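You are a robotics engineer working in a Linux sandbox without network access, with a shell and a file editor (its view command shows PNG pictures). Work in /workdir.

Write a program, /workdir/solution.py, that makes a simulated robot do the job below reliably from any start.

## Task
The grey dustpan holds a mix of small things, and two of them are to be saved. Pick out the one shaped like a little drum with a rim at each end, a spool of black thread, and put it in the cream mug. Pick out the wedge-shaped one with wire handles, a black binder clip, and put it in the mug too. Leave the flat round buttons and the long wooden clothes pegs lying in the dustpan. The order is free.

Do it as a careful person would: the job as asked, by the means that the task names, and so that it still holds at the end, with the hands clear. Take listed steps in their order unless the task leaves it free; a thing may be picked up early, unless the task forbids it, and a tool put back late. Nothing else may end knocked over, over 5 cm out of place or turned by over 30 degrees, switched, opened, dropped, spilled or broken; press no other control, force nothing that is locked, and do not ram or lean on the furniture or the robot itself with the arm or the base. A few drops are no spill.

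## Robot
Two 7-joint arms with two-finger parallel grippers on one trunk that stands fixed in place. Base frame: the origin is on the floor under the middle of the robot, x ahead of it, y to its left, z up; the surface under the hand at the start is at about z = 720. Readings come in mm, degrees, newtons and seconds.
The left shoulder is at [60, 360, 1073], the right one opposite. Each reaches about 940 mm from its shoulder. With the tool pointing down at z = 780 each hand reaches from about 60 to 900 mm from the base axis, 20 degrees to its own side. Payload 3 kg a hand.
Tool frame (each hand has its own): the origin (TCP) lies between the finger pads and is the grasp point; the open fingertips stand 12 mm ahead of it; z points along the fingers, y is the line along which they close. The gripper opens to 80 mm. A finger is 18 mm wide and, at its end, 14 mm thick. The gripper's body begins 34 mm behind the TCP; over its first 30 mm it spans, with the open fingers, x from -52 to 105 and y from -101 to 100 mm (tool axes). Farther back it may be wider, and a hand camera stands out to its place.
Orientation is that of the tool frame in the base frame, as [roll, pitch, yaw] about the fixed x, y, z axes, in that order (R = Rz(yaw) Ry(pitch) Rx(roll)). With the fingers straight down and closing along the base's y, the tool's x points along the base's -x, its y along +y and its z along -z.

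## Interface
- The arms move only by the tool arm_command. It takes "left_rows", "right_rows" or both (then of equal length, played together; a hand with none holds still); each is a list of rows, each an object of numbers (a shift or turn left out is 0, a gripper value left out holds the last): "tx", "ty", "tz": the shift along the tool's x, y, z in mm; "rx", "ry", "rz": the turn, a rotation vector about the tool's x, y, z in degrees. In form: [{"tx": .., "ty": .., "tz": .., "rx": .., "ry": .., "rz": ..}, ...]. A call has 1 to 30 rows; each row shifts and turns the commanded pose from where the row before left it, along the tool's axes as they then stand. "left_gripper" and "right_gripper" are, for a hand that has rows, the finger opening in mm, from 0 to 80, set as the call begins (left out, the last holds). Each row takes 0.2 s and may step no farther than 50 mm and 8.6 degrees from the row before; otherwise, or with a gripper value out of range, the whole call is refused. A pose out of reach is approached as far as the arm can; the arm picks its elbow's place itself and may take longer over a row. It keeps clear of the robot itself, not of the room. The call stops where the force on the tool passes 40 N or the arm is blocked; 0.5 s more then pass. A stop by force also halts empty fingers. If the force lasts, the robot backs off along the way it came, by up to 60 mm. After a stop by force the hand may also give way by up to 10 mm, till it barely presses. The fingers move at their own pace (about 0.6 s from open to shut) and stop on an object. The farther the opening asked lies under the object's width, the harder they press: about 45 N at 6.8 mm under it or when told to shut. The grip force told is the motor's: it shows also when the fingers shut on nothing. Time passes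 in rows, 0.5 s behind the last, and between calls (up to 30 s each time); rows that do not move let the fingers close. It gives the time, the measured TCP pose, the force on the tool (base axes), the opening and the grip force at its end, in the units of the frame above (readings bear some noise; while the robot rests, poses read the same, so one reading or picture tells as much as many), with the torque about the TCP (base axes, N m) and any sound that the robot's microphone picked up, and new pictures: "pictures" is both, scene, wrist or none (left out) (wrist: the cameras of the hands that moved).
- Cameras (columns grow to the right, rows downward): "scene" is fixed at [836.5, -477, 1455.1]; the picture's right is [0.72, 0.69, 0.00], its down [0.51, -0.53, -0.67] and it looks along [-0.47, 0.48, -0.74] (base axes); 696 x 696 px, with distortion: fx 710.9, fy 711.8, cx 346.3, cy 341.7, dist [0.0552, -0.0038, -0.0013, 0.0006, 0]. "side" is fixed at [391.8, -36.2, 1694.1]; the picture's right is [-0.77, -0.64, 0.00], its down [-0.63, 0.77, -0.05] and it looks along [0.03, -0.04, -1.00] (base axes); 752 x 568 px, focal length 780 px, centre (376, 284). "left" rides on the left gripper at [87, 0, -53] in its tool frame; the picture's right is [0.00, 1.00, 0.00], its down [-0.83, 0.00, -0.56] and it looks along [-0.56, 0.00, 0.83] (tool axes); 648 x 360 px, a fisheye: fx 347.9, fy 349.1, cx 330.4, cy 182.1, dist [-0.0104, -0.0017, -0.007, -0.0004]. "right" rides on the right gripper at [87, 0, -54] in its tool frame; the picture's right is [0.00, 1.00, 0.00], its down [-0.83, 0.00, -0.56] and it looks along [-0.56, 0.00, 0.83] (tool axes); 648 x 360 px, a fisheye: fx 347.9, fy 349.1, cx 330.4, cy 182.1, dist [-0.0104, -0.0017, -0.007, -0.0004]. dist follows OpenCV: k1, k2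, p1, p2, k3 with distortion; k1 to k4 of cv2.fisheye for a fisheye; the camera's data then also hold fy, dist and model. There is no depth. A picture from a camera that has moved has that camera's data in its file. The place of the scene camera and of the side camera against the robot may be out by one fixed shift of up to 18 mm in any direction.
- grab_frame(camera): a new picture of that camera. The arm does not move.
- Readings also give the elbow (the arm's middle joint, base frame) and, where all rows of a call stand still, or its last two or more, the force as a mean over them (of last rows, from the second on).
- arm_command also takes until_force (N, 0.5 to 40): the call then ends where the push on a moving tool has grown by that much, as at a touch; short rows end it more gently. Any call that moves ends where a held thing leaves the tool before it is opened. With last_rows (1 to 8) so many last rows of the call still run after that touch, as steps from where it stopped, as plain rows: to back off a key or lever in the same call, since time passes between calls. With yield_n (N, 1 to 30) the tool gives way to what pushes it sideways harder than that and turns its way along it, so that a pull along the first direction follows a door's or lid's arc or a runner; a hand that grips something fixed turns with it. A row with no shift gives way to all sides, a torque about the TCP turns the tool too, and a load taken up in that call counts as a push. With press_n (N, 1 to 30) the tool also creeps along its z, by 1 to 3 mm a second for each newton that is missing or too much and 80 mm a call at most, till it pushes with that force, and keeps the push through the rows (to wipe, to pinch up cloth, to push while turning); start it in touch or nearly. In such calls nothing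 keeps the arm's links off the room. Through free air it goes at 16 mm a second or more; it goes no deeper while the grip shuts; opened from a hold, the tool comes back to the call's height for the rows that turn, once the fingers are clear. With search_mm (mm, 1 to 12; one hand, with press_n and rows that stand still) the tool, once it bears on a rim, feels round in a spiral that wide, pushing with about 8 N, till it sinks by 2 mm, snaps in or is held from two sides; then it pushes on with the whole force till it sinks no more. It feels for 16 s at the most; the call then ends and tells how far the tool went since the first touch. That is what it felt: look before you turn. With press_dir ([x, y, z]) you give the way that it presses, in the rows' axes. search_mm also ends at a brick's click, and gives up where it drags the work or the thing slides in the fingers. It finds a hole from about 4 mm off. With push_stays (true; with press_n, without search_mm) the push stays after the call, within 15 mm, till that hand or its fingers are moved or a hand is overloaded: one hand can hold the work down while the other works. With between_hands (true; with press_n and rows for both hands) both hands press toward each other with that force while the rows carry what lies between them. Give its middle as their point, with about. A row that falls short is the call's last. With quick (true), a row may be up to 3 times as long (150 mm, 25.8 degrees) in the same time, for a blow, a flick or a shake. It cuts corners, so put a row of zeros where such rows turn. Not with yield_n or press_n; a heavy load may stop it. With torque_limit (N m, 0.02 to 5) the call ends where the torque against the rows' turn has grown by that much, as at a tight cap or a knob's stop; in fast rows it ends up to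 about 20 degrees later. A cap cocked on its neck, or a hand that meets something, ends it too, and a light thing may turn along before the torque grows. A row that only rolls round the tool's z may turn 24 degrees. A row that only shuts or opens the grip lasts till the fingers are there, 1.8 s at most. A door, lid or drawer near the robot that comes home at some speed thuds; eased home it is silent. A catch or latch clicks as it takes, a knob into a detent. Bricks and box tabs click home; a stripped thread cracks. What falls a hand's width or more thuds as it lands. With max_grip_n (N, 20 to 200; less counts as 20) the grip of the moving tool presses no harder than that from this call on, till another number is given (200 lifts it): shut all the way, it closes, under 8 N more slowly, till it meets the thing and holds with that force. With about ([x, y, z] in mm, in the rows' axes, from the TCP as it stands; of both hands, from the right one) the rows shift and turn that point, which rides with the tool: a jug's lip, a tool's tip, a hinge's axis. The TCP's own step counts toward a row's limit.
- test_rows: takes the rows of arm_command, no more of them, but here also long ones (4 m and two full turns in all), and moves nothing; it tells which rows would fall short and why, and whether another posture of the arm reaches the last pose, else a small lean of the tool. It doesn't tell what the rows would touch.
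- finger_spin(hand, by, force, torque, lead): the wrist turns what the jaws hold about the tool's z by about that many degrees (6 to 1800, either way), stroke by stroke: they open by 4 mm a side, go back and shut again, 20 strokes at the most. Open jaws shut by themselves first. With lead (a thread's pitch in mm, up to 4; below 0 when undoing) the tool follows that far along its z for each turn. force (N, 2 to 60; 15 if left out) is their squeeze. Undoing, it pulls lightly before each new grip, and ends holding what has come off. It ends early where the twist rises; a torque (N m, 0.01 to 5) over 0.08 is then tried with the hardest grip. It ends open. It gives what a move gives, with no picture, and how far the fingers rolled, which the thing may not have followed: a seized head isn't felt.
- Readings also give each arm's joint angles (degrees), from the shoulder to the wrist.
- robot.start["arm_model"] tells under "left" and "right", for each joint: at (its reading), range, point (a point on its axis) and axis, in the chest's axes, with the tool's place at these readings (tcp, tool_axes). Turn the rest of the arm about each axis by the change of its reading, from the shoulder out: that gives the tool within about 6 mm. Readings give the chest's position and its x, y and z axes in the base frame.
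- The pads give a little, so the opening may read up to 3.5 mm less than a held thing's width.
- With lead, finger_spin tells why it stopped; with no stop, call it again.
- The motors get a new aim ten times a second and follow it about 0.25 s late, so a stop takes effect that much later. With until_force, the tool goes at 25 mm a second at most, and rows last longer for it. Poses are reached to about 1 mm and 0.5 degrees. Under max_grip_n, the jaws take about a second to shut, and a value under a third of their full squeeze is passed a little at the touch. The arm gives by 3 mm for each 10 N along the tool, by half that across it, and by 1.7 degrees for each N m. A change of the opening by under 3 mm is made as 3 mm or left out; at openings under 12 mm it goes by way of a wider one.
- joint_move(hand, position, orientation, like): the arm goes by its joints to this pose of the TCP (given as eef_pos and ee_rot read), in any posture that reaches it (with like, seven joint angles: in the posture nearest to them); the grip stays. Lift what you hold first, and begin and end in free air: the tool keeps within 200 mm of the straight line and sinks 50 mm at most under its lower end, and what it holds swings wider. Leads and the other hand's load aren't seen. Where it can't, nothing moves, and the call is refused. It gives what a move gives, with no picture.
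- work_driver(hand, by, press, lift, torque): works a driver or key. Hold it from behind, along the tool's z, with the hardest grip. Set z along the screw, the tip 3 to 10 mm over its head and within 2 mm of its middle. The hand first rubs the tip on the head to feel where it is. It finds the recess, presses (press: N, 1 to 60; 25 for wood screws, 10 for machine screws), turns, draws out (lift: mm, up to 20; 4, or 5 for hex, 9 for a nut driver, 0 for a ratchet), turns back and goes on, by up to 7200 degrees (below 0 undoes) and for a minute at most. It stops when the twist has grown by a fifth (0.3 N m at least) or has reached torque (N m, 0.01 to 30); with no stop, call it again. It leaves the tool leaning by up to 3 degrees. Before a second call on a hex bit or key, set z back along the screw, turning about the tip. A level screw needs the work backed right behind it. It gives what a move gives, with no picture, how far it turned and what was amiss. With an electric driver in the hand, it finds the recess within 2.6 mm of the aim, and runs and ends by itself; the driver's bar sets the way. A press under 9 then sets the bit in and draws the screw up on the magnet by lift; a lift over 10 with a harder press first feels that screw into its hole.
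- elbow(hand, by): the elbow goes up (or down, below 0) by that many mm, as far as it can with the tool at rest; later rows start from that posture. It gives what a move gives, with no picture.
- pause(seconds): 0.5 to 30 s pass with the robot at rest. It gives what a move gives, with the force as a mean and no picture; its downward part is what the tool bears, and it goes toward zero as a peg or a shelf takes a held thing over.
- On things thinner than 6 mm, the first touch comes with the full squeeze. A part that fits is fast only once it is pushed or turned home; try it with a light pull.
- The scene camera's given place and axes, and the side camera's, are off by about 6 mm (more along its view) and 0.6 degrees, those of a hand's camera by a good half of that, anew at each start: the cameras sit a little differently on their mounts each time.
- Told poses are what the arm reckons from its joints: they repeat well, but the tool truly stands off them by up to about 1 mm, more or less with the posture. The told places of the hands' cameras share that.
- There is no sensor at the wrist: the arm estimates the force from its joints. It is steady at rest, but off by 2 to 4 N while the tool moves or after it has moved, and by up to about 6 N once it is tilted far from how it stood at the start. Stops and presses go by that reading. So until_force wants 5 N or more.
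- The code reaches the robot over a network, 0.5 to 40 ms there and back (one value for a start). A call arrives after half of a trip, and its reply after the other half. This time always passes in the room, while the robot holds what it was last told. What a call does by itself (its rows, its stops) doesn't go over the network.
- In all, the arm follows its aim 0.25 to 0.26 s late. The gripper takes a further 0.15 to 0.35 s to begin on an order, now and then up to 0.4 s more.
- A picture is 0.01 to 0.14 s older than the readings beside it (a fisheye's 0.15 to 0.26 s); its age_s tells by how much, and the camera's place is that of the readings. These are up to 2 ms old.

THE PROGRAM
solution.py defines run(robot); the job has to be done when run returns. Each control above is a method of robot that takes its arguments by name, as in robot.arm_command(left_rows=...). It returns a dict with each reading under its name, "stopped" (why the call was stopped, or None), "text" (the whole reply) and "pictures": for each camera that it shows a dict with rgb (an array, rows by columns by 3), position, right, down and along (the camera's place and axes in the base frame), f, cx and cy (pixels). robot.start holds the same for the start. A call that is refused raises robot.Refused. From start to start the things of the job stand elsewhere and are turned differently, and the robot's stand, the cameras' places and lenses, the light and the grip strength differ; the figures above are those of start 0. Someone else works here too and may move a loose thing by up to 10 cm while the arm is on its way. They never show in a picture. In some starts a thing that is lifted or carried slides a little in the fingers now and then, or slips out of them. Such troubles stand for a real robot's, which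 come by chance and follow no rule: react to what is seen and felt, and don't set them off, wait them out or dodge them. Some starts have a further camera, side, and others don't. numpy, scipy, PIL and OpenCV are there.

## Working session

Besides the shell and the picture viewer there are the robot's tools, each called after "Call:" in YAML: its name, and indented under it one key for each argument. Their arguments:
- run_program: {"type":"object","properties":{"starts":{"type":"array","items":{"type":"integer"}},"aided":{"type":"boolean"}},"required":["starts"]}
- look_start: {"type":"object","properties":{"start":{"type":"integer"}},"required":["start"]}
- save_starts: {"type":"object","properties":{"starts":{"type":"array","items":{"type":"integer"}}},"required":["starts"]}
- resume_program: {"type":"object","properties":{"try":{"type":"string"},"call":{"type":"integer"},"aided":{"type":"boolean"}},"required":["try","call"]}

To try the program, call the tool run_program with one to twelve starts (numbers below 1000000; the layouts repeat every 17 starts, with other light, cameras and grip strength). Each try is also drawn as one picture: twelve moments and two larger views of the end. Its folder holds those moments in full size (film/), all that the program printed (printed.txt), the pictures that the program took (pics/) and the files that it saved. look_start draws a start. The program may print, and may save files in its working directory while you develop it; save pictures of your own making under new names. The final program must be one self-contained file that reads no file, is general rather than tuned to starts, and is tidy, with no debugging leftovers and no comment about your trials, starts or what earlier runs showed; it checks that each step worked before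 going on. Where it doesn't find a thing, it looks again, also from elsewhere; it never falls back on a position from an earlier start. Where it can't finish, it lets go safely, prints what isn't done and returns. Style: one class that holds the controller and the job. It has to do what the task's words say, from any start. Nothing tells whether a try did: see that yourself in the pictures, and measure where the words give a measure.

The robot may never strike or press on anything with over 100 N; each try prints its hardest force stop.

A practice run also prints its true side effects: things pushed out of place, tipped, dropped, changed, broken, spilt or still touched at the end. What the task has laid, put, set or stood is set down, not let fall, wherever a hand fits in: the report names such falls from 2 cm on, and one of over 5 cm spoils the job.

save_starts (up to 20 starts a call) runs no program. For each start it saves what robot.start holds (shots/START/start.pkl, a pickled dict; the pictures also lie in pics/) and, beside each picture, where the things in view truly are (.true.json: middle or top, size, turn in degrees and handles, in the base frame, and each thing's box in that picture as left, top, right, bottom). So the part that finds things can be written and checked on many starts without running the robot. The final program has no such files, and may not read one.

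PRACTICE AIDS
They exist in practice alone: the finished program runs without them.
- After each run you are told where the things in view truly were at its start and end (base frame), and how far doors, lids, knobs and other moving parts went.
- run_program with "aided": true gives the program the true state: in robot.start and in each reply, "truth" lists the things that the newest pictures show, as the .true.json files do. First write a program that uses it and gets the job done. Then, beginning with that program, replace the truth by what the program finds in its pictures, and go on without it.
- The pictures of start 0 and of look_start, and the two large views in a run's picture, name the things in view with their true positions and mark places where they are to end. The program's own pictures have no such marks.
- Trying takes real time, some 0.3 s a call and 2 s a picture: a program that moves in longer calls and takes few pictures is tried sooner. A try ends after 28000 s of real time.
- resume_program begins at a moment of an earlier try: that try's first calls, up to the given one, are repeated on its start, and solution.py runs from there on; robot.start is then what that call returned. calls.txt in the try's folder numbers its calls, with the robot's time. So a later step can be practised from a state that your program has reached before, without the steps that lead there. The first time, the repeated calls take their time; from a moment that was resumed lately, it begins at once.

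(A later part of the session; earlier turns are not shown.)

View /workdir/dev/m_scene0.png

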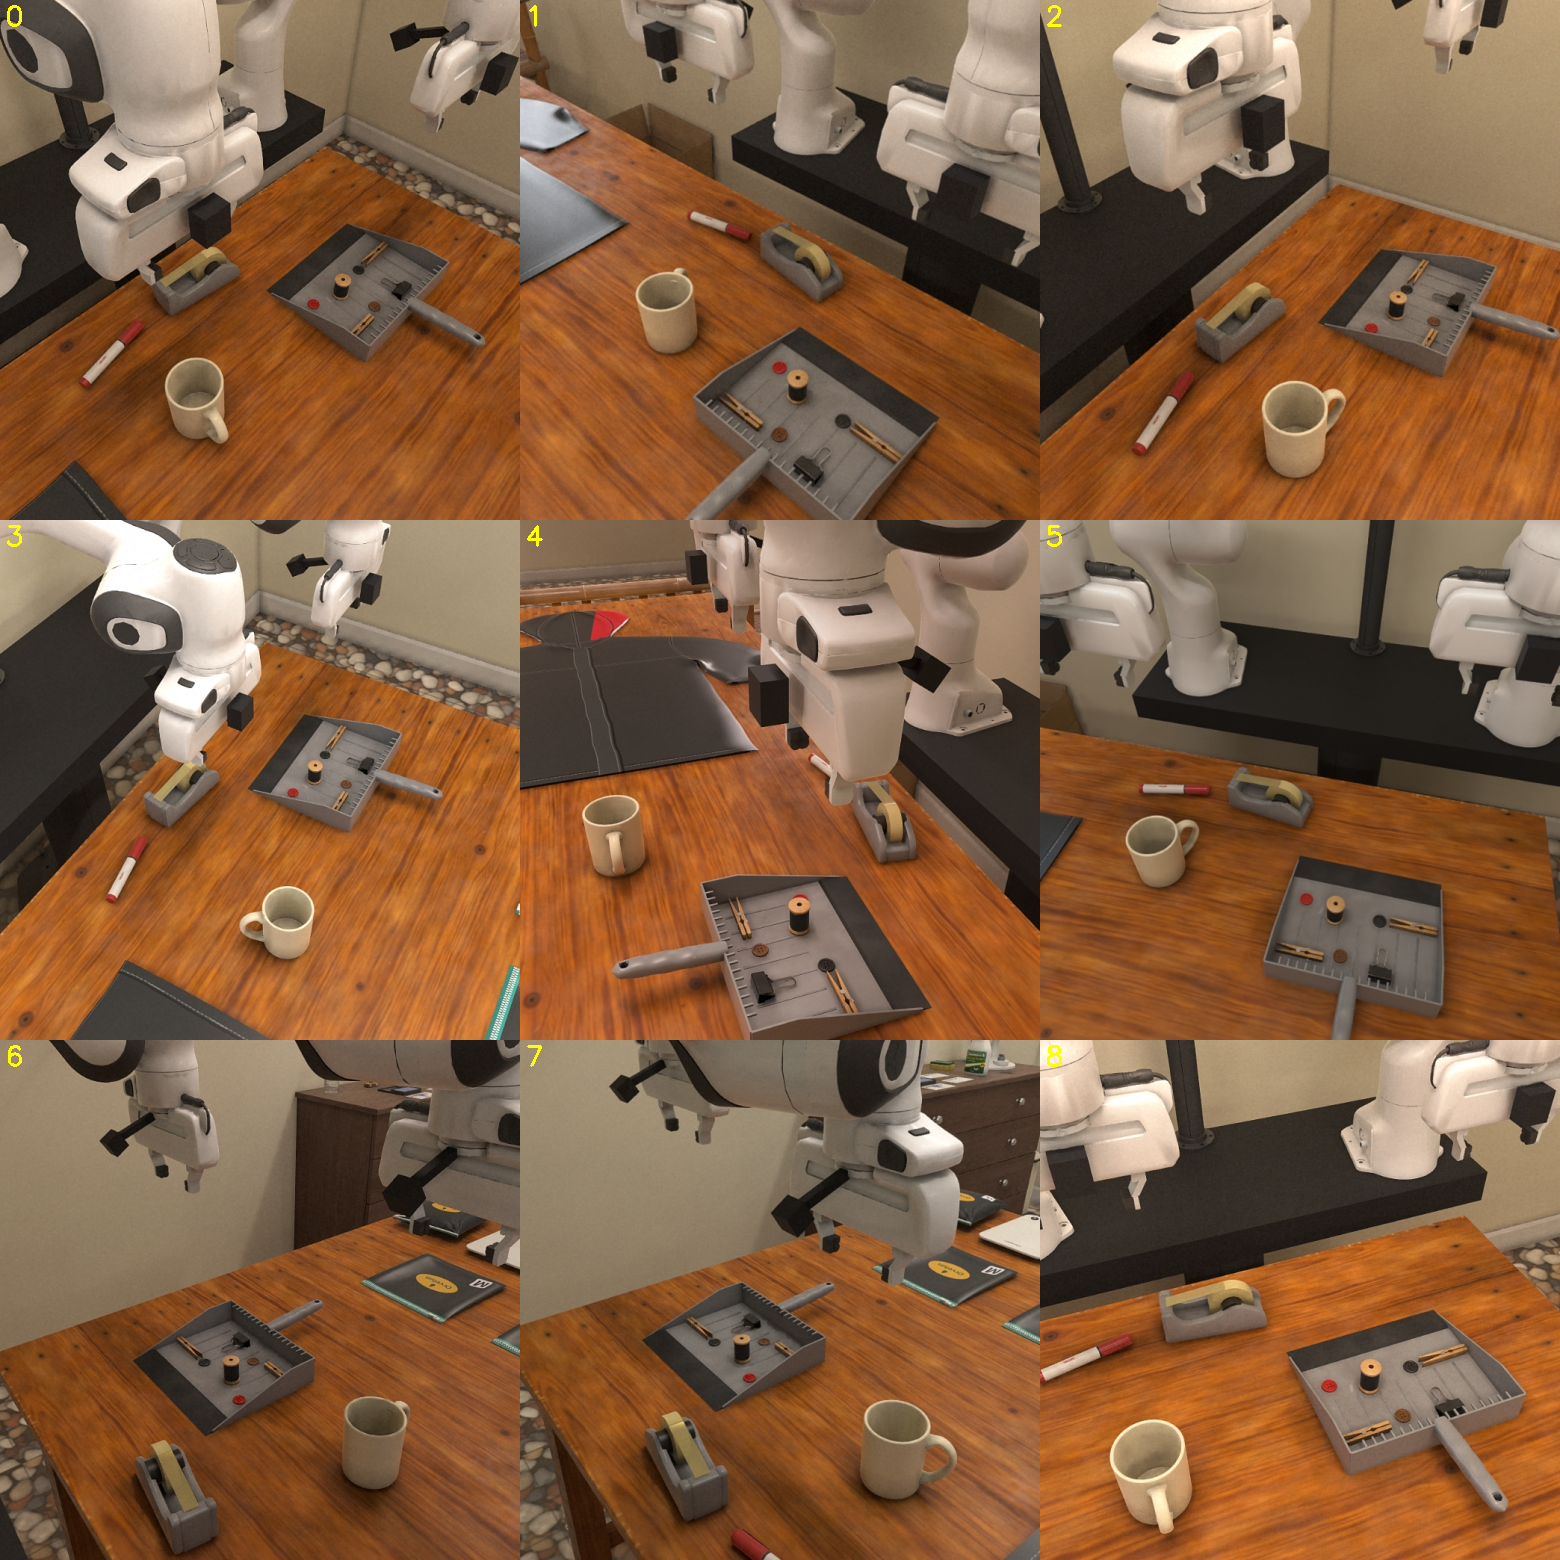

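View /workdir/dev/m_scene1.png

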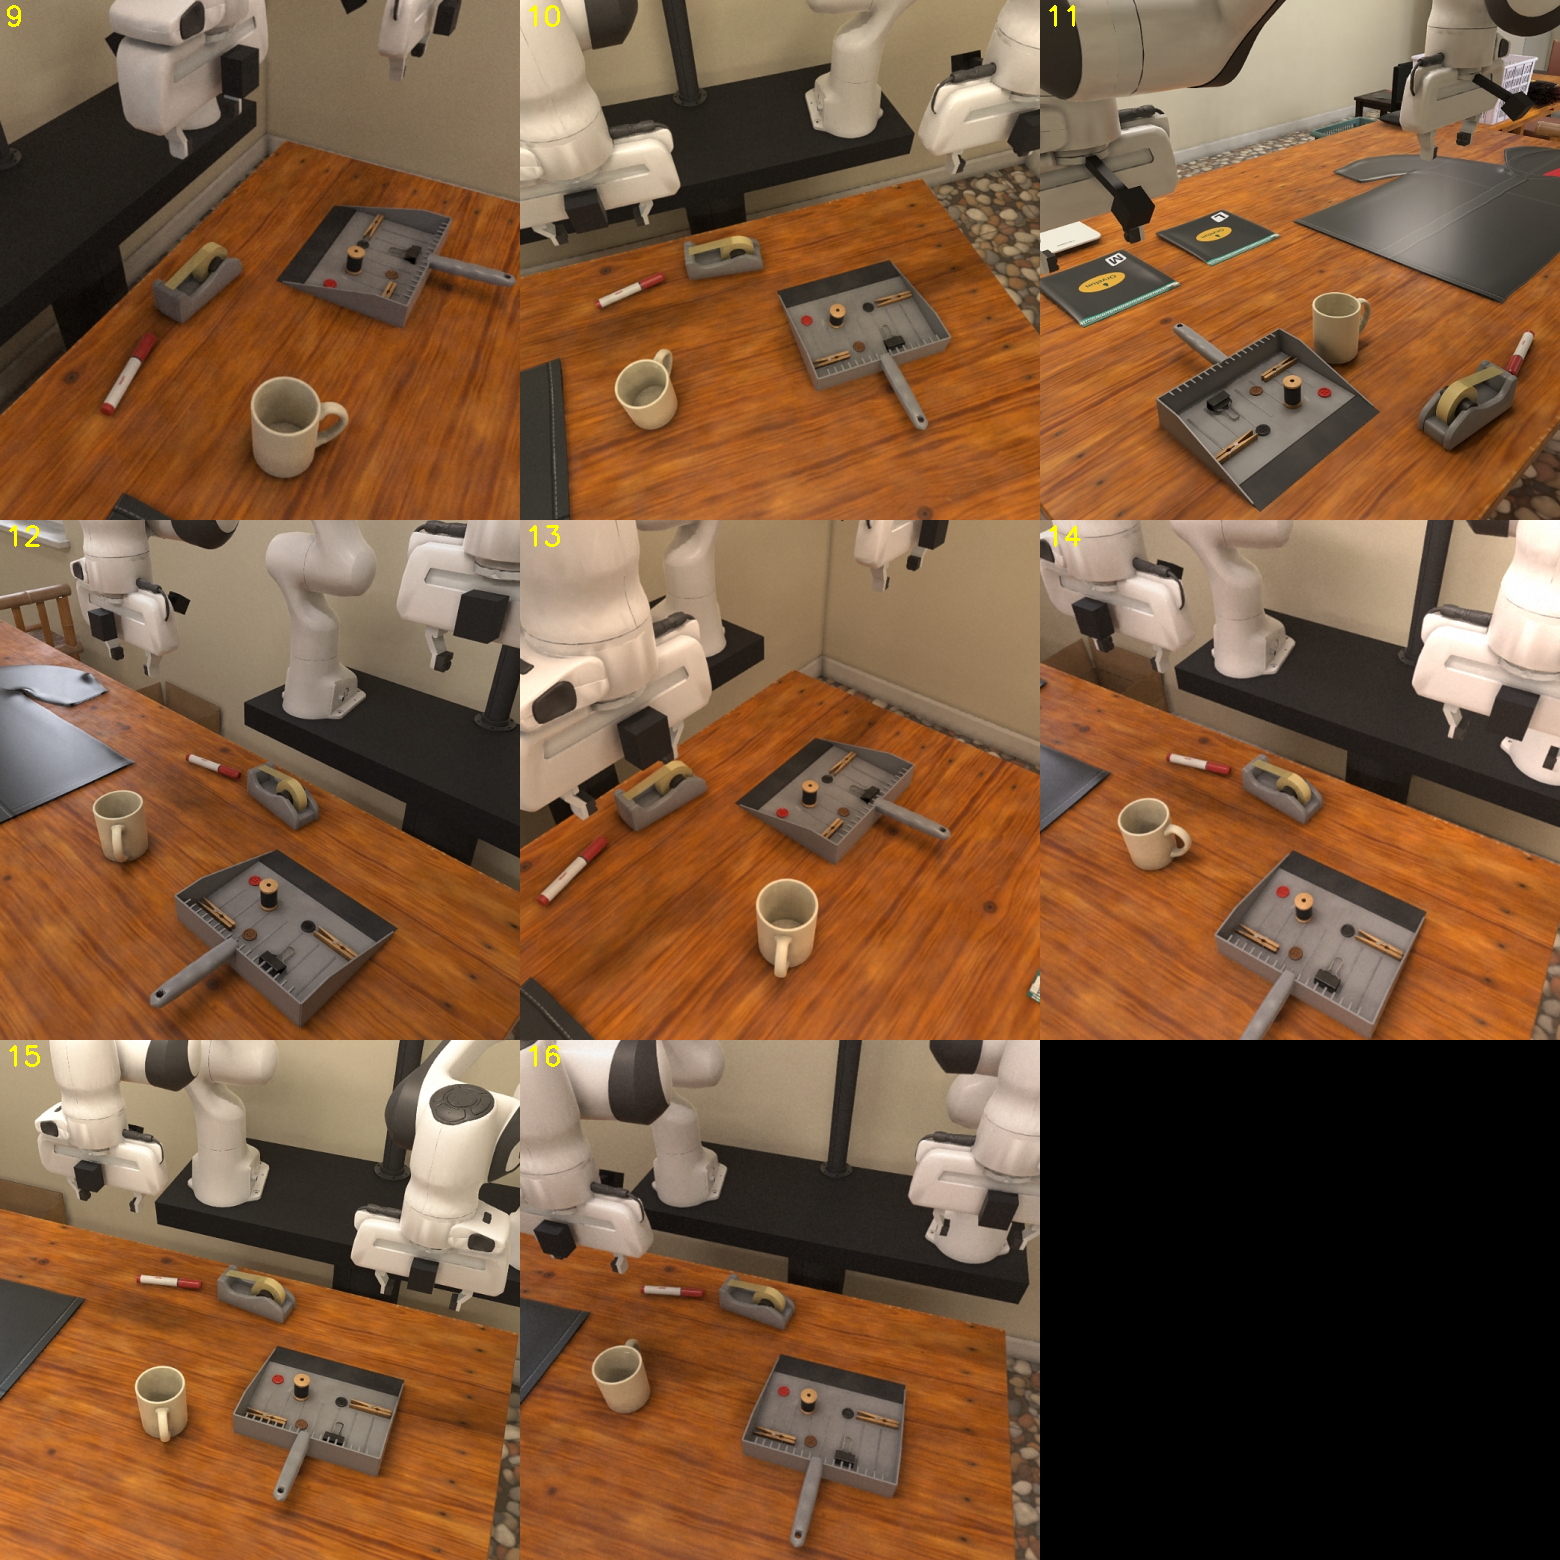

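```bash
cd /workdir; cat > dev/truth.py <<'E'
import json,glob,pickle,sys
def things(i):
    th={}
    for f in sorted(glob.glob(f'/workdir/shots/{i}/pics/*.true.json')):
        for t in json.load(open(f))['things']:
            th[(t['name'],tuple(t['centre']))]=t
    return sorted(th.values(),key=lambda t:t['name'])
if __name__=='__main__':
  for i in map(int,sys.argv[1:]):
    s=pickle.load(open(f'/workdir/shots/{i}/start.pkl','rb'))
    print('==',i,list(s['pictures']),s['left_eef_pos'],s['right_eef_pos'],s['pictures']['scene']['position'])
    th=things(i)
    for t in th:
        if t['name'] in('mug','dustpan','binder clip','thread spool'): print('  ',t['name'],t['centre'],t['size'],t['yaw'],t['tilt'],t['foot_top_z'],t.get('handles',''))
    print('   others:',[t['name'] for t in th if t['name'] not in('mug','dustpan','binder clip','thread spool')])
E
python3 dev/truth.py $(seq 0 16)
```

```text
== 0 ['scene', 'right', 'left', 'side'] [593.2, 166.7, 1075.2] [519.5, -246.7, 1064.4] [ 836.5 -477.  1455.1]
   binder clip [600.0, 140.0, 732.0] [32.0, 53.0, 17.0] 90.0 0 [723.0, 741.0] 
   dustpan [608.0, 100.0, 752.0] [343.0, 245.0, 64.0] -180.0 0 [720.0, 784.0] [[726.0, 100.0, 769.0]]
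   mug [543.0, -269.0, 767.0] [116.0, 78.0, 95.0] -12.0 0 [720.0, 815.0] [[595.0, -280.0, 775.0]]
   thread spool [540.0, 60.0, 745.0] [28.0, 28.0, 43.0] 90.0 0 [724.0, 767.0] 
   others: ['button', 'button', 'button', 'clothes peg', 'clothes peg', 'marker pen', 'tape dispenser']
== 1 ['scene', 'right', 'left', 'side'] [515.1, 198.9, 1045.8] [494.6, -212.3, 1062.5] [ 949.5  355.9 1384.7]
   binder clip [650.0, 140.0, 732.0] [32.0, 53.0, 17.0] 90.0 0 [723.0, 741.0] 
   dustpan [658.0, 100.0, 752.0] [343.0, 245.0, 64.0] -180.0 0 [720.0, 784.0] [[776.0, 100.0, 769.0]]
   mug [614.0, -165.0, 767.0] [116.0, 78.0, 95.0] -150.0 0 [720.0, 815.0] [[567.0, -191.0, 775.0]]
   thread spool [590.0, 60.0, 745.0] [28.0, 28.0, 43.0] 90.0 0 [724.0, 767.0] 
   others: ['button', 'button', 'button', 'clothes peg', 'clothes peg', 'marker pen', 'tape dispenser']
== 2 ['scene', 'right', 'left', 'side'] [517.9, 216.8, 1108.6] [459.3, -236.6, 1107.8] [ 758.  -578.6 1357. ]
   binder clip [600.0, 140.0, 732.0] [32.0, 53.0, 17.0] 90.0 0 [723.0, 741.0] 
   dustpan [608.0, 100.0, 752.0] [343.0, 245.0, 64.0] 180.0 0 [720.0, 784.0] [[726.0, 100.0, 769.0]]
   mug [542.0, -227.0, 767.0] [116.0, 78.0, 95.0] 65.0 0 [720.0, 815.0] [[565.0, -178.0, 775.0]]
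   thread spool [540.0, 60.0, 745.0] [28.0, 28.0, 43.0] 90.0 0 [724.0, 767.0] 
   others: ['button', 'button', 'button', 'clothes peg', 'clothes peg', 'marker pen', 'tape dispenser']
== 3 ['scene', 'right', 'left', 'side'] [574.3, 215.0, 1040.0] [543.1, -146.7, 1049.0] [ 949.1 -725.  1742. ]
   binder clip [650.0, 190.0, 732.0] [32.0, 53.0, 17.0] 90.0 0 [723.0, 741.0] 
   dustpan [658.0, 150.0, 752.0] [343.0, 245.0, 64.0] -180.0 0 [720.0, 784.0] [[776.0, 150.0, 769.0]]
   mug [690.0, -229.0, 767.0] [116.0, 78.0, 95.0] -143.0 0 [720.0, 815.0] [[647.0, -261.0, 775.0]]
   thread spool [590.0, 110.0, 745.0] [28.0, 28.0, 43.0] 90.0 0 [724.0, 767.0] 
   others: ['button', 'button', 'button', 'clothes peg', 'clothes peg', 'marker pen', 'tape dispenser']
== 4 ['scene', 'right', 'left', 'side'] [581.8, 256.9, 1069.2] [546.7, -166.3, 1067.9] [ 755.9  677.7 1323.4]
   binder clip [600.0, 190.0, 732.0] [32.0, 53.0, 17.0] 90.0 0 [723.0, 741.0] 
   dustpan [608.0, 150.0, 752.0] [343.0, 245.0, 64.0] -180.0 0 [720.0, 784.0] [[726.0, 150.0, 769.0]]
   mug [750.0, -96.0, 767.0] [116.0, 78.0, 95.0] 87.0 0 [720.0, 815.0] [[753.0, -42.0, 775.0]]
   thread spool [540.0, 110.0, 745.0] [28.0, 28.0, 43.0] 90.0 0 [724.0, 767.0] 
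   others: ['button', 'button', 'button', 'clothes peg', 'clothes peg', 'marker pen', 'tape dispenser']
== 5 ['scene', 'right', 'left', 'side'] [488.5, 221.4, 1121.4] [570.2, -252.5, 1123.9] [1004.7  100.5 1463.8]
   binder clip [650.0, 140.0, 732.0] [32.0, 53.0, 17.0] 90.0 0 [723.0, 741.0] 
   dustpan [658.0, 100.0, 752.0] [343.0, 245.0, 64.0] -180.0 0 [720.0, 784.0] [[776.0, 100.0, 769.0]]
   mug [554.0, -229.0, 767.0] [116.0, 78.0, 95.0] 141.0 0 [720.0, 815.0] [[513.0, -195.0, 775.0]]
   thread spool [590.0, 60.0, 745.0] [28.0, 28.0, 43.0] 90.0 0 [724.0, 767.0] 
   others: ['button', 'clothes peg', 'marker pen']
== 6 ['scene', 'right', 'left', 'side'] [534.5, 182.2, 1047.1] [618.2, -263.8, 1075.2] [ 121.7 -570.6 1307.8]
   binder clip [600.0, 140.0, 732.0] [32.0, 53.0, 17.0] 90.0 0 [723.0, 741.0] 
   dustpan [608.0, 100.0, 752.0] [343.0, 245.0, 64.0] -180.0 0 [720.0, 784.0] [[726.0, 100.0, 769.0]]
   mug [600.0, -212.0, 767.0] [116.0, 78.0, 95.0] 5.0 0 [720.0, 815.0] [[653.0, -208.0, 775.0]]
   thread spool [540.0, 60.0, 745.0] [28.0, 28.0, 43.0] 90.0 0 [724.0, 767.0] 
   others: ['button', 'button', 'button', 'clothes peg', 'clothes peg', 'marker pen']
== 7 ['scene', 'right', 'left', 'side'] [586.9, 239.3, 1080.0] [554.5, -173.0, 1034.0] [ 133.8 -590.5 1299.2]
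   binder clip [650.0, 190.0, 732.0] [32.0, 53.0, 17.0] 90.0 0 [723.0, 741.0] 
   dustpan [658.0, 150.0, 752.0] [343.0, 245.0, 64.0] -180.0 0 [720.0, 784.0] [[776.0, 150.0, 769.0]]
   mug [606.0, -231.0, 767.0] [116.0, 78.0, 95.0] -60.0 0 [720.0, 815.0] [[633.0, -278.0, 775.0]]
   thread spool [590.0, 110.0, 745.0] [28.0, 28.0, 43.0] 90.0 0 [724.0, 767.0] 
   others: ['button', 'button', 'button', 'clothes peg', 'clothes peg', 'marker pen', 'tape dispenser']
== 8 ['scene', 'right', 'left', 'side'] [475.5, 233.3, 1028.6] [460.8, -240.5, 1046.1] [1041.3 -243.  1416.8]
   binder clip [600.0, 140.0, 732.0] [32.0, 53.0, 17.0] 90.0 0 [723.0, 741.0] 
   dustpan [608.0, 100.0, 752.0] [343.0, 245.0, 64.0] 180.0 0 [720.0, 784.0] [[726.0, 100.0, 769.0]]
   mug [612.0, -240.0, 767.0] [116.0, 78.0, 95.0] -1.0 0 [720.0, 815.0] [[665.0, -241.0, 775.0]]
   thread spool [540.0, 60.0, 745.0] [28.0, 28.0, 43.0] 90.0 0 [724.0, 767.0] 
   others: ['button', 'button', 'button', 'clothes peg', 'clothes peg', 'marker pen', 'tape dispenser']
== 9 ['scene', 'right', 'left', 'side'] [590.5, 175.1, 1042.3] [492.0, -198.7, 1090.0] [ 812.6 -653.  1378.2]
   binder clip [650.0, 140.0, 732.0] [32.0, 53.0, 17.0] 90.0 0 [723.0, 741.0] 
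   dustpan [658.0, 100.0, 752.0] [343.0, 245.0, 64.0] 180.0 0 [720.0, 784.0] [[776.0, 100.0, 769.0]]
   mug [653.0, -279.0, 767.0] [116.0, 78.0, 95.0] 35.0 0 [720.0, 815.0] [[697.0, -248.0, 775.0]]
   thread spool [590.0, 60.0, 745.0] [28.0, 28.0, 43.0] 90.0 0 [724.0, 767.0] 
   others: ['button', 'button', 'button', 'clothes peg', 'clothes peg', 'marker pen', 'tape dispenser']
== 10 ['scene', 'right', 'left', 'side'] [640.7, 255.8, 1124.2] [569.5, -213.9, 1089.3] [1022.7 -138.8 1518.9]
   binder clip [650.0, 190.0, 732.0] [32.0, 53.0, 17.0] 90.0 0 [723.0, 741.0] 
   dustpan [658.0, 150.0, 752.0] [343.0, 245.0, 64.0] -180.0 0 [720.0, 784.0] [[776.0, 150.0, 769.0]]
   mug [628.0, -225.0, 767.0] [116.0, 78.0, 95.0] 144.0 0 [720.0, 815.0] [[585.0, -193.0, 775.0]]
   thread spool [590.0, 110.0, 745.0] [28.0, 28.0, 43.0] 90.0 0 [724.0, 767.0] 
   others: ['button', 'button', 'button', 'clothes peg', 'clothes peg', 'marker pen', 'tape dispenser']
== 11 ['scene', 'right', 'left', 'side'] [627.4, 306.7, 1066.2] [523.0, -190.8, 1086.2] [ 107.5  534.7 1326.9]
   binder clip [650.0, 140.0, 732.0] [32.0, 53.0, 17.0] 90.0 0 [723.0, 741.0] 
   dustpan [658.0, 100.0, 752.0] [343.0, 245.0, 64.0] 180.0 0 [720.0, 784.0] [[776.0, 100.0, 769.0]]
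   mug [629.0, -105.0, 767.0] [116.0, 78.0, 95.0] -99.0 0 [720.0, 815.0] [[620.0, -158.0, 775.0]]
   thread spool [590.0, 60.0, 745.0] [28.0, 28.0, 43.0] 90.0 0 [724.0, 767.0] 
   others: ['button', 'button', 'button', 'clothes peg', 'clothes peg', 'marker pen', 'tape dispenser']
== 12 ['scene', 'right', 'left', 'side'] [491.0, 209.2, 1132.0] [583.4, -288.7, 1031.6] [1007.3  422.3 1346.1]
   binder clip [650.0, 90.0, 732.0] [32.0, 53.0, 17.0] 90.0 0 [723.0, 741.0] 
   mug [679.0, -245.0, 767.0] [116.0, 78.0, 95.0] 53.0 0 [720.0, 815.0] [[711.0, -202.0, 775.0]]
   thread spool [590.0, 10.0, 745.0] [28.0, 28.0, 43.0] 90.0 0 [724.0, 767.0] 
   others: ['button', 'button', 'button', 'clothes peg', 'clothes peg', 'marker pen', 'tape dispenser']
== 13 ['scene', 'right', 'left', 'side'] [616.1, 258.1, 1097.2] [634.5, -256.1, 1073.2] [ 965.5 -464.7 1399.4]
   binder clip [650.0, 190.0, 732.0] [32.0, 53.0, 17.0] 90.0 0 [723.0, 741.0] 
   dustpan [658.0, 150.0, 752.0] [343.0, 245.0, 64.0] -180.0 0 [720.0, 784.0] [[776.0, 150.0, 769.0]]
   mug [738.0, -144.0, 767.0] [116.0, 78.0, 95.0] -58.0 0 [720.0, 815.0] [[766.0, -189.0, 775.0]]
   thread spool [590.0, 110.0, 745.0] [28.0, 28.0, 43.0] 90.0 0 [724.0, 767.0] 
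   others: ['button', 'button', 'button', 'clothes peg', 'clothes peg', 'marker pen']
== 14 ['scene', 'right', 'left', 'side'] [517.7, 300.1, 1103.0] [560.8, -161.8, 1091.3] [ 975.8  325.3 1450.9]
   binder clip [650.0, 190.0, 732.0] [32.0, 53.0, 17.0] 90.0 0 [723.0, 741.0] 
   dustpan [658.0, 150.0, 752.0] [343.0, 245.0, 64.0] 180.0 0 [720.0, 784.0] [[776.0, 150.0, 769.0]]
   mug [605.0, -155.0, 767.0] [116.0, 78.0, 95.0] 102.0 0 [720.0, 815.0] [[594.0, -103.0, 775.0]]
   thread spool [590.0, 110.0, 745.0] [28.0, 28.0, 43.0] 90.0 0 [724.0, 767.0] 
   others: ['button', 'button', 'button', 'clothes peg', 'clothes peg', 'marker pen', 'tape dispenser']
== 15 ['scene', 'right', 'left', 'side'] [606.0, 176.9, 1027.8] [581.9, -322.2, 1051.7] [1347.   227.8 1646.4]
   binder clip [650.0, 90.0, 732.0] [32.0, 53.0, 17.0] 90.0 0 [723.0, 741.0] 
   dustpan [658.0, 50.0, 752.0] [343.0, 245.0, 64.0] -180.0 0 [720.0, 784.0] [[776.0, 50.0, 769.0]]
   mug [738.0, -180.0, 767.0] [116.0, 78.0, 95.0] 30.0 0 [720.0, 815.0] [[784.0, -153.0, 775.0]]
   thread spool [590.0, 10.0, 745.0] [28.0, 28.0, 43.0] 90.0 0 [724.0, 767.0] 
   others: ['button', 'button', 'button', 'clothes peg', 'clothes peg', 'marker pen', 'tape dispenser']
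== 16 ['scene', 'right', 'left', 'side'] [487.5, 295.7, 1084.9] [632.3, -209.1, 1032.6] [1051.4  178.3 1486.7]
   binder clip [650.0, 190.0, 732.0] [32.0, 53.0, 17.0] 90.0 0 [723.0, 741.0] 
   dustpan [658.0, 150.0, 752.0] [343.0, 245.0, 64.0] 180.0 0 [720.0, 784.0] [[776.0, 150.0, 769.0]]
   mug [638.0, -209.0, 767.0] [116.0, 78.0, 95.0] -171.0 0 [720.0, 815.0] [[585.0, -218.0, 775.0]]
   thread spool [590.0, 110.0, 745.0] [28.0, 28.0, 43.0] 90.0 0 [724.0, 767.0] 
   others: ['button', 'button', 'button', 'clothes peg', 'clothes peg', 'marker pen', 'tape dispenser']
```

```bash
cd /workdir; cat > dev/base.py <<'E'
import numpy as np, cv2, pickle
from scipy.spatial.transform import Rotation as Rot
DOWN=np.diag([-1.,1.,-1.])
def rv(v): return Rot.from_rotvec(np.asarray(v,float),degrees=True).as_matrix()
def down(yaw=0,pitch=0,roll=0):
    # pitch>0: fingers lean toward the hand's forward (+x at yaw 0)
    return rv([0,0,yaw])@rv([0,-pitch,0])@rv([roll,0,0])@DOWN
class B:
    def __init__(s,robot):
        s.r=robot; s.last=robot.start; s.log=[]
    def pose(s,h):
        return np.array(s.last[h+'_eef_pos'],float),Rot.from_euler('xyz',s.last[h+'_ee_rot'],degrees=True).as_matrix()
    def rows(s,h,p,R,step=40,turn=8):
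        p0,R0=s.pose(h); p=np.asarray(p,float)
        w=Rot.from_matrix(R0.T@R).as_rotvec(degrees=True)
        n=int(max(1,np.ceil(np.linalg.norm(p-p0)/step),np.ceil(np.linalg.norm(w)/turn)))
        out=[]
        for k in range(n):
            t=(R0@rv(w*k/n)).T@(p-p0)/n
            out.append(dict(zip(('tx','ty','tz','rx','ry','rz'),map(float,[*t,*(w/n)]))))
        return out
    def go(s,h,p,R=None,step=40,turn=8,grip=None,**kw):
        if R is None: R=s.pose(h)[1]
        rows=s.rows(h,p,R,step,turn)
        for i in range(0,len(rows),30):
            a={h+'_rows':rows[i:i+30]}
            if grip is not None: a[h+'_gripper']=grip
            s.last=s.r.arm_command(**a,**kw)
            if s.last['stopped']: break
        q,Q=s.pose(h)
        print(h,'go',np.round(p,1),'->',q,'err %.1f mm %.1f deg'%(np.linalg.norm(q-p),np.degrees(Rot.from_matrix(Q.T@R).magnitude())),'F',s.last[h+'_contact_force'],'gap',s.last[h+'_finger_gap'],s.last[h+'_grip_force'],s.last['stopped'])
        return s.last
    def grip(s,h,w,n=4,**kw):
        s.last=s.r.arm_command(**{h+'_rows':[{}]*n,h+'_gripper':w},**kw)
        print(h,'grip',w,'->',s.last[h+'_finger_gap'],s.last[h+'_grip_force'],s.last[h+'_contact_force'],s.last['stopped'])
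        return s.last
    def snap(s,c,tag=''):
        r=s.r.grab_frame(camera=c)
        s.log.append((tag,c,r['pictures'][c],{k:v for k,v in s.last.items() if k not in('pictures','text')},r.get('truth')))
        return r
    def save(s): pickle.dump(s.log,open('log.pkl','wb'))
    def true(s,name):
        t=s.r.start['truth']
        t=t['things'] if isinstance(t,dict) else t
        return [x for x in t if x['name']==name][0]
E
cat > dev/e1.py <<'E'
def run(robot):
    b=B(robot)
    print(type(robot.start['truth']), str(robot.start['truth'])[:300])
    clip=np.array(b.true('binder clip')['centre']); sp=np.array(b.true('thread spool')['centre']); mug=np.array(b.true('mug')['centre'])
    r=b.go('left',[560,100,950],down()); print(r['text']); print(list(r))
    r=b.snap('left','pan'); print(r['text']); print(list(r))
    b.go('left',[600,140,810],down()); b.snap('left','clip0')
    b.go('left',[600,140,810],down(),grip=30); b.snap('left','clip0b')
    b.go('left',[600,140,810],down(80),grip=80); b.snap('left','clip80')
    b.go('left',[600,140,810],down(-80)); b.snap('left','clip-80')
    b.go('left',[600,140,850],down(0));
    b.go('left',[640,140,850],down(0,-30)); b.snap('left','cliptop')
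    b.go('left',[540,60,830],down(0)); b.snap('left','spool0')
    b.go('left',[540,60,830],down(60)); b.snap('left','spool60')
    b.go('left',[520,260,1000],down(0))
    m=np.array([525,-266,880.])
    b.go('right',m,down()); b.snap('right','mug0')
    b.go('right',m+[60,0,40],down(0,-25)); b.snap('right','mugtop')
    b.go('right',m,down(70)); b.snap('right','mug70')
    b.go('right',[500,-120,1000],down(90),grip=30)
    b.go('left',[500,80,950],down(-90,20)); b.snap('left','other'); b.snap('right','other')
    b.go('right',[500,-120,1000],down(0),grip=30)
    b.snap('left','other2'); b.snap('scene','s')
    b.save()
E
cat dev/base.py dev/e1.py > solution.py
```

```text
(no output)
```

Call:
run_program:
  starts: [0]
  aided: true

```text
start 0: the program ran to its end; ended at 35 s after 31 calls; force stops 0; side effects: none; picture: runs/002_start0/film.png
truly, at the start (base frame, mm): thread spool middle [540.0, 60.0, 745.0], turned 90.0 degrees; mug middle [543.0, -269.0, 767.0], turned -12.0 degrees; binder clip middle [600.0, 140.0, 732.0], turned 90.0 degrees; dustpan middle [608.0, 100.0, 752.0], turned -180.0 degrees; clothes peg middle [530.0, 181.0, 729.0], turned 90.0 degrees; button middle [530.0, 130.0, 726.0], turned 90.0 degrees; button middle [600.0, 80.0, 725.0], turned 90.0 degrees; clothes peg middle [610.0, 20.0, 728.0], turned 90.0 degrees; marker pen middle [350.0, -290.0, 729.0], turned 102.0 degrees; button middle [520.0, 10.0, 726.0], turned 90.0 degrees; tape dispenser middle [340.0, -100.0, 756.0], turned 82.0 degrees
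truly, at the end (base frame, mm): thread spool middle [497.0, 96.0, 746.0], turned 92.0 degrees; mug middle [543.0, -269.0, 767.0], turned -12.0 degrees; binder clip middle [600.0, 140.0, 732.0], turned 90.0 degrees; button middle [530.0, 130.0, 726.0], turned 90.0 degrees; dustpan middle [608.0, 100.0, 752.0], turned -180.0 degrees; button middle [520.0, 10.0, 726.0], turned 90.0 degrees; button middle [600.0, 80.0, 725.0], turned 90.0 degrees; clothes peg middle [530.0, 181.0, 729.0], turned 90.0 degrees; clothes peg middle [610.0, 20.0, 728.0], turned 90.0 degrees; tape dispenser middle [340.0, -100.0, 756.0], turned 82.0 degrees; marker pen middle [350.0, -290.0, 729.0], turned 102.0 degrees
truly, parts that move: M pouch zip pull turns from 0 (shut) to 175 (open) degrees: -0 at the start, -0 to -0 on the way, -0 at the end; M pouch zip slider slides from 191 (shut) to 0 (open) mm: 0 at the start, 0 to 0 on the way, 0 at the end
t_eef_pos: [519.3, -246.6, 1064.5]
right_ee_rot: [-180.0, 0.0, -179.9]
right_contact_force: [-0.1, 0.7, 1.1]
right_moment: [-0.1, 0.03, -0.1]
right_finger_gap: 80.1
right_grip_force: 0.0
right_joint angles: [6.7, -12.3, 6.9, 133.3, 1.7, 58.9, 12.5]
right_elbow: [72.2, -349.0, 1399.1]
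left joints allow a turn about the tool's z of: [270.0, -90.0]
chest position: [-0.1, 0.1, 1072.9]
chest axes: [[1.0, 0.0, 0.0002], [0.0, 1.0, 0.0], [-0.0002, 0.0, 1.0]]
['stopped', 'text', 'time', 'left_eef_pos', 'left_ee_rot', 'left_contact_force', 'left_moment', 'left_finger_gap', 'left_grip_force', 'left_joint angles', 'left_elbow', 'right_eef_pos', 'right_ee_rot', 'right_contact_force', 'right_moment', 'right_finger_gap', 'right_grip_force', 'right_joint angles', 'right_elbow', "left joints allow a turn about the tool's z of", 'chest position', 'chest axes', 'truth', 'pictures']
taken
['stopped', 'text', 'taken', 'truth', 'pictures']
left go [600 140 810] -> [600.1 139.  809.7] err 1.0 mm 0.1 deg F [-0.7, -1.5, 0.8] gap 80.1 0.0 None
left go [600 140 810] -> [599.8 140.6 809.3] err 0.9 mm 0.3 deg F [-0.3, -0.6, 0.4] gap 30.5 0.1 None
left go [600 140 810] -> [600.2 140.2 810.1] err 0.3 mm 0.6 deg F [1.2, 0.0, 0.7] gap 80.1 0.1 None
left go [600 140 810] -> [599.9 139.4 811. ] err 1.2 mm 0.7 deg F [-0.1, -0.6, 1.3] gap 80.1 0.0 None
left go [600 140 850] -> [599.6 140.8 849.6] err 1.0 mm 0.5 deg F [1.1, -0.9, 0.9] gap 80.1 0.0 None
left go [640 140 850] -> [640.6 140.  850. ] err 0.6 mm 0.1 deg F [-0.5, 1.2, 1.1] gap 80.1 0.2 None
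left go [540  60 830] -> [540.1  60.9 829.6] err 1.0 mm 0.4 deg F [0.5, 0.3, 0.0] gap 80.1 0.0 None
left go [540  60 830] -> [540.1  59.4 830.3] err 0.7 mm 0.6 deg F [0.6, 0.2, 0.6] gap 80.1 0.0 None
left go [ 520  260 1000] -> [ 519.4  259.1 1000.5] err 1.2 mm 0.5 deg F [-0.1, -1.6, 0.5] gap 80.1 0.0 None
right go [ 525. -266.  880.] -> [ 525.2 -266.1  880. ] err 0.2 mm 0.0 deg F [-0.6, 0.5, 1.7] gap 80.1 0.0 None
right go [ 585. -266.  920.] -> [ 584.5 -265.3  920.2] err 0.9 mm 0.3 deg F [-0.2, -0.1, 2.6] gap 80.1 0.1 None
right go [ 525. -266.  880.] -> [ 524.9 -266.   880.5] err 0.5 mm 0.2 deg F [-0.5, 1.2, 2.4] gap 80.1 0.0 None
right go [ 500 -120 1000] -> [ 501.  -120.6 1000.2] err 1.2 mm 0.4 deg F [-1.0, -0.1, 2.5] gap 29.7 0.2 None
left go [500  80 950] -> [499.4  80.7 949.2] err 1.2 mm 0.5 deg F [-0.5, 1.4, 0.8] gap 80.1 0.2 None
right go [ 500 -120 1000] -> [ 500.3 -120.1 1000.3] err 0.4 mm 0.2 deg F [-0.3, 0.7, 1.7] gap 29.7 0.1 None
```

```bash
cd /workdir; ls runs/002_start0 runs/002_start0/pics runs/002_start0/film; cat runs/002_start0/calls.txt | cut -c1-200 | head; head -c 1500 runs/002_start0/printed.txt; cat > dev/mont.py <<'E'
import cv2,sys,numpy as np
def mont(ims,cols,out,scale=1,labels=None):
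    ims=[cv2.resize(i,None,fx=scale,fy=scale,interpolation=cv2.INTER_AREA if scale<1 else cv2.INTER_CUBIC) for i in ims]
    h=max(i.shape[0] for i in ims);w=max(i.shape[1] for i in ims)
    ims=[cv2.copyMakeBorder(i,0,h-i.shape[0],0,w-i.shape[1],0) for i in ims]
    if labels:
        for i,l in zip(ims,labels): cv2.putText(i,str(l),(4,16),0,0.55,(0,255,255),1,cv2.LINE_AA)
    while len(ims)%cols: ims.append(ims[0]*0)
    cv2.imwrite(out,np.vstack([np.hstack(ims[i:i+cols]) for i in range(0,len(ims),cols)]))
if __name__=='__main__':
    out,cols,scale=sys.argv[1],int(sys.argv[2]),float(sys.argv[3])
    mont([cv2.imread(f) for f in sys.argv[4:]],cols,out,scale,[f.split('/')[-1][:-4] for f in sys.argv[4:]])
E
python3 dev/mont.py dev/m.png 3 1 $(ls runs/002_start0/pics/*_left.png runs/002_start0/pics/*_right.png | sort)
```

```text
runs/002_start0:
calls.txt
film
film.png
log.pkl
pics
printed.txt
solution.py

runs/002_start0/film:
00_0s.png
01_7s.png
02_7s.png
03_14s.png
04_21s.png
05_21s.png
06_27s.png
07_27s.png
08_35s.png
09_35s.png
10_35s.png
11_35s.png

runs/002_start0/pics:
000_left.json
000_left.png
000_right.json
000_right.png
000_scene.json
000_scene.png
000_side.json
000_side.png
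002_left.json
002_left.png
004_left.json
004_left.png
006_left.json
006_left.png
009_left.json
009_left.png
011_left.json
011_left.png
015_left.json
015_left.png
017_left.json
017_left.png
019_left.json
019_left.png
023_right.json
023_right.png
025_right.json
025_right.png
028_right.json
028_right.png
031_left.json
031_left.png
032_right.json
032_right.png
035_left.json
035_left.png
036_scene.json
036_scene.png
1 1.4 s arm_command
2 1.4 s grab_frame
3 2.8 s arm_command
4 2.8 s grab_frame
5 4.0 s arm_command
6 4.1 s grab_frame
7 6.8 s arm_command
8 6.8 s grab_frame
9 11.6 s arm_command
10 11.6 s grab_frame
<class 'list'> [{'name': 'thread spool', 'centre': [540.0, 60.0, 745.0], 'size': [28.0, 28.0, 43.0], 'yaw': 90.0, 'tilt': 0, 'foot_top_z': [724.0, 767.0]}, {'name': 'mug', 'centre': [543.0, -269.0, 767.0], 'size': [116.0, 78.0, 95.0], 'yaw': -12.0, 'tilt': 0, 'foot_top_z': [720.0, 815.0], 'handles': [[595.0, -280.
left go [560 100 950] -> [559.9  99.6 950.7] err 0.8 mm 0.2 deg F [0.8, -1.2, 1.2] gap 80.1 0.1 None
time: 1.4
left_eef_pos: [559.9, 99.6, 950.7]
left_ee_rot: [179.9, 0.1, -179.9]
left_contact_force: [0.8, -1.2, 1.2]
left_moment: [0.28, 0.25, 0.07]
left_finger_gap: 80.1
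left_grip_force: 0.1
left_joint angles: [17.6, 11.5, 10.1, 122.9, -2.9, 45.7, 29.7]
left_elbow: [191.9, 303.0, 1366.1]
right_eef_pos: [519.3, -246.6, 1064.5]
right_ee_rot: [-180.0, 0.0, -179.9]
right_contact_force: [-0.1, 0.7, 1.1]
right_moment: [-0.1, 0.03, -0.1]
right_finger_gap: 80.1
right_grip_force: 0.0
right_joint angles: [6.7, -12.3, 6.9, 133.3, 1.7, 58.9, 12.5]
right_elbow: [72.2, -349.0, 1399.1]
left joints allow a turn about the tool's z of: [270.0, -90.0]
chest position: [-0.1, 0.1, 1072.9]
chest axes: [[1.0, 0.0, 0.0002], [0.0, 1.0, 0.0], [-0.0002, 0.0, 1.0]]
['stopped', 'text', 'time', 'left_eef_pos', 'left_ee_rot', 'left_contact_force', 'left_moment', 'left_finger_gap', 'left_grip_force', 'left_joint angles', 'left_elbow', 'right_eef_pos', 'right_ee_rot', 'right_contact_force', 'right_moment', 'right_finger_gap', 'right_grip_force', 'right_joint angles', 'right_elbow', "left joints allo
```

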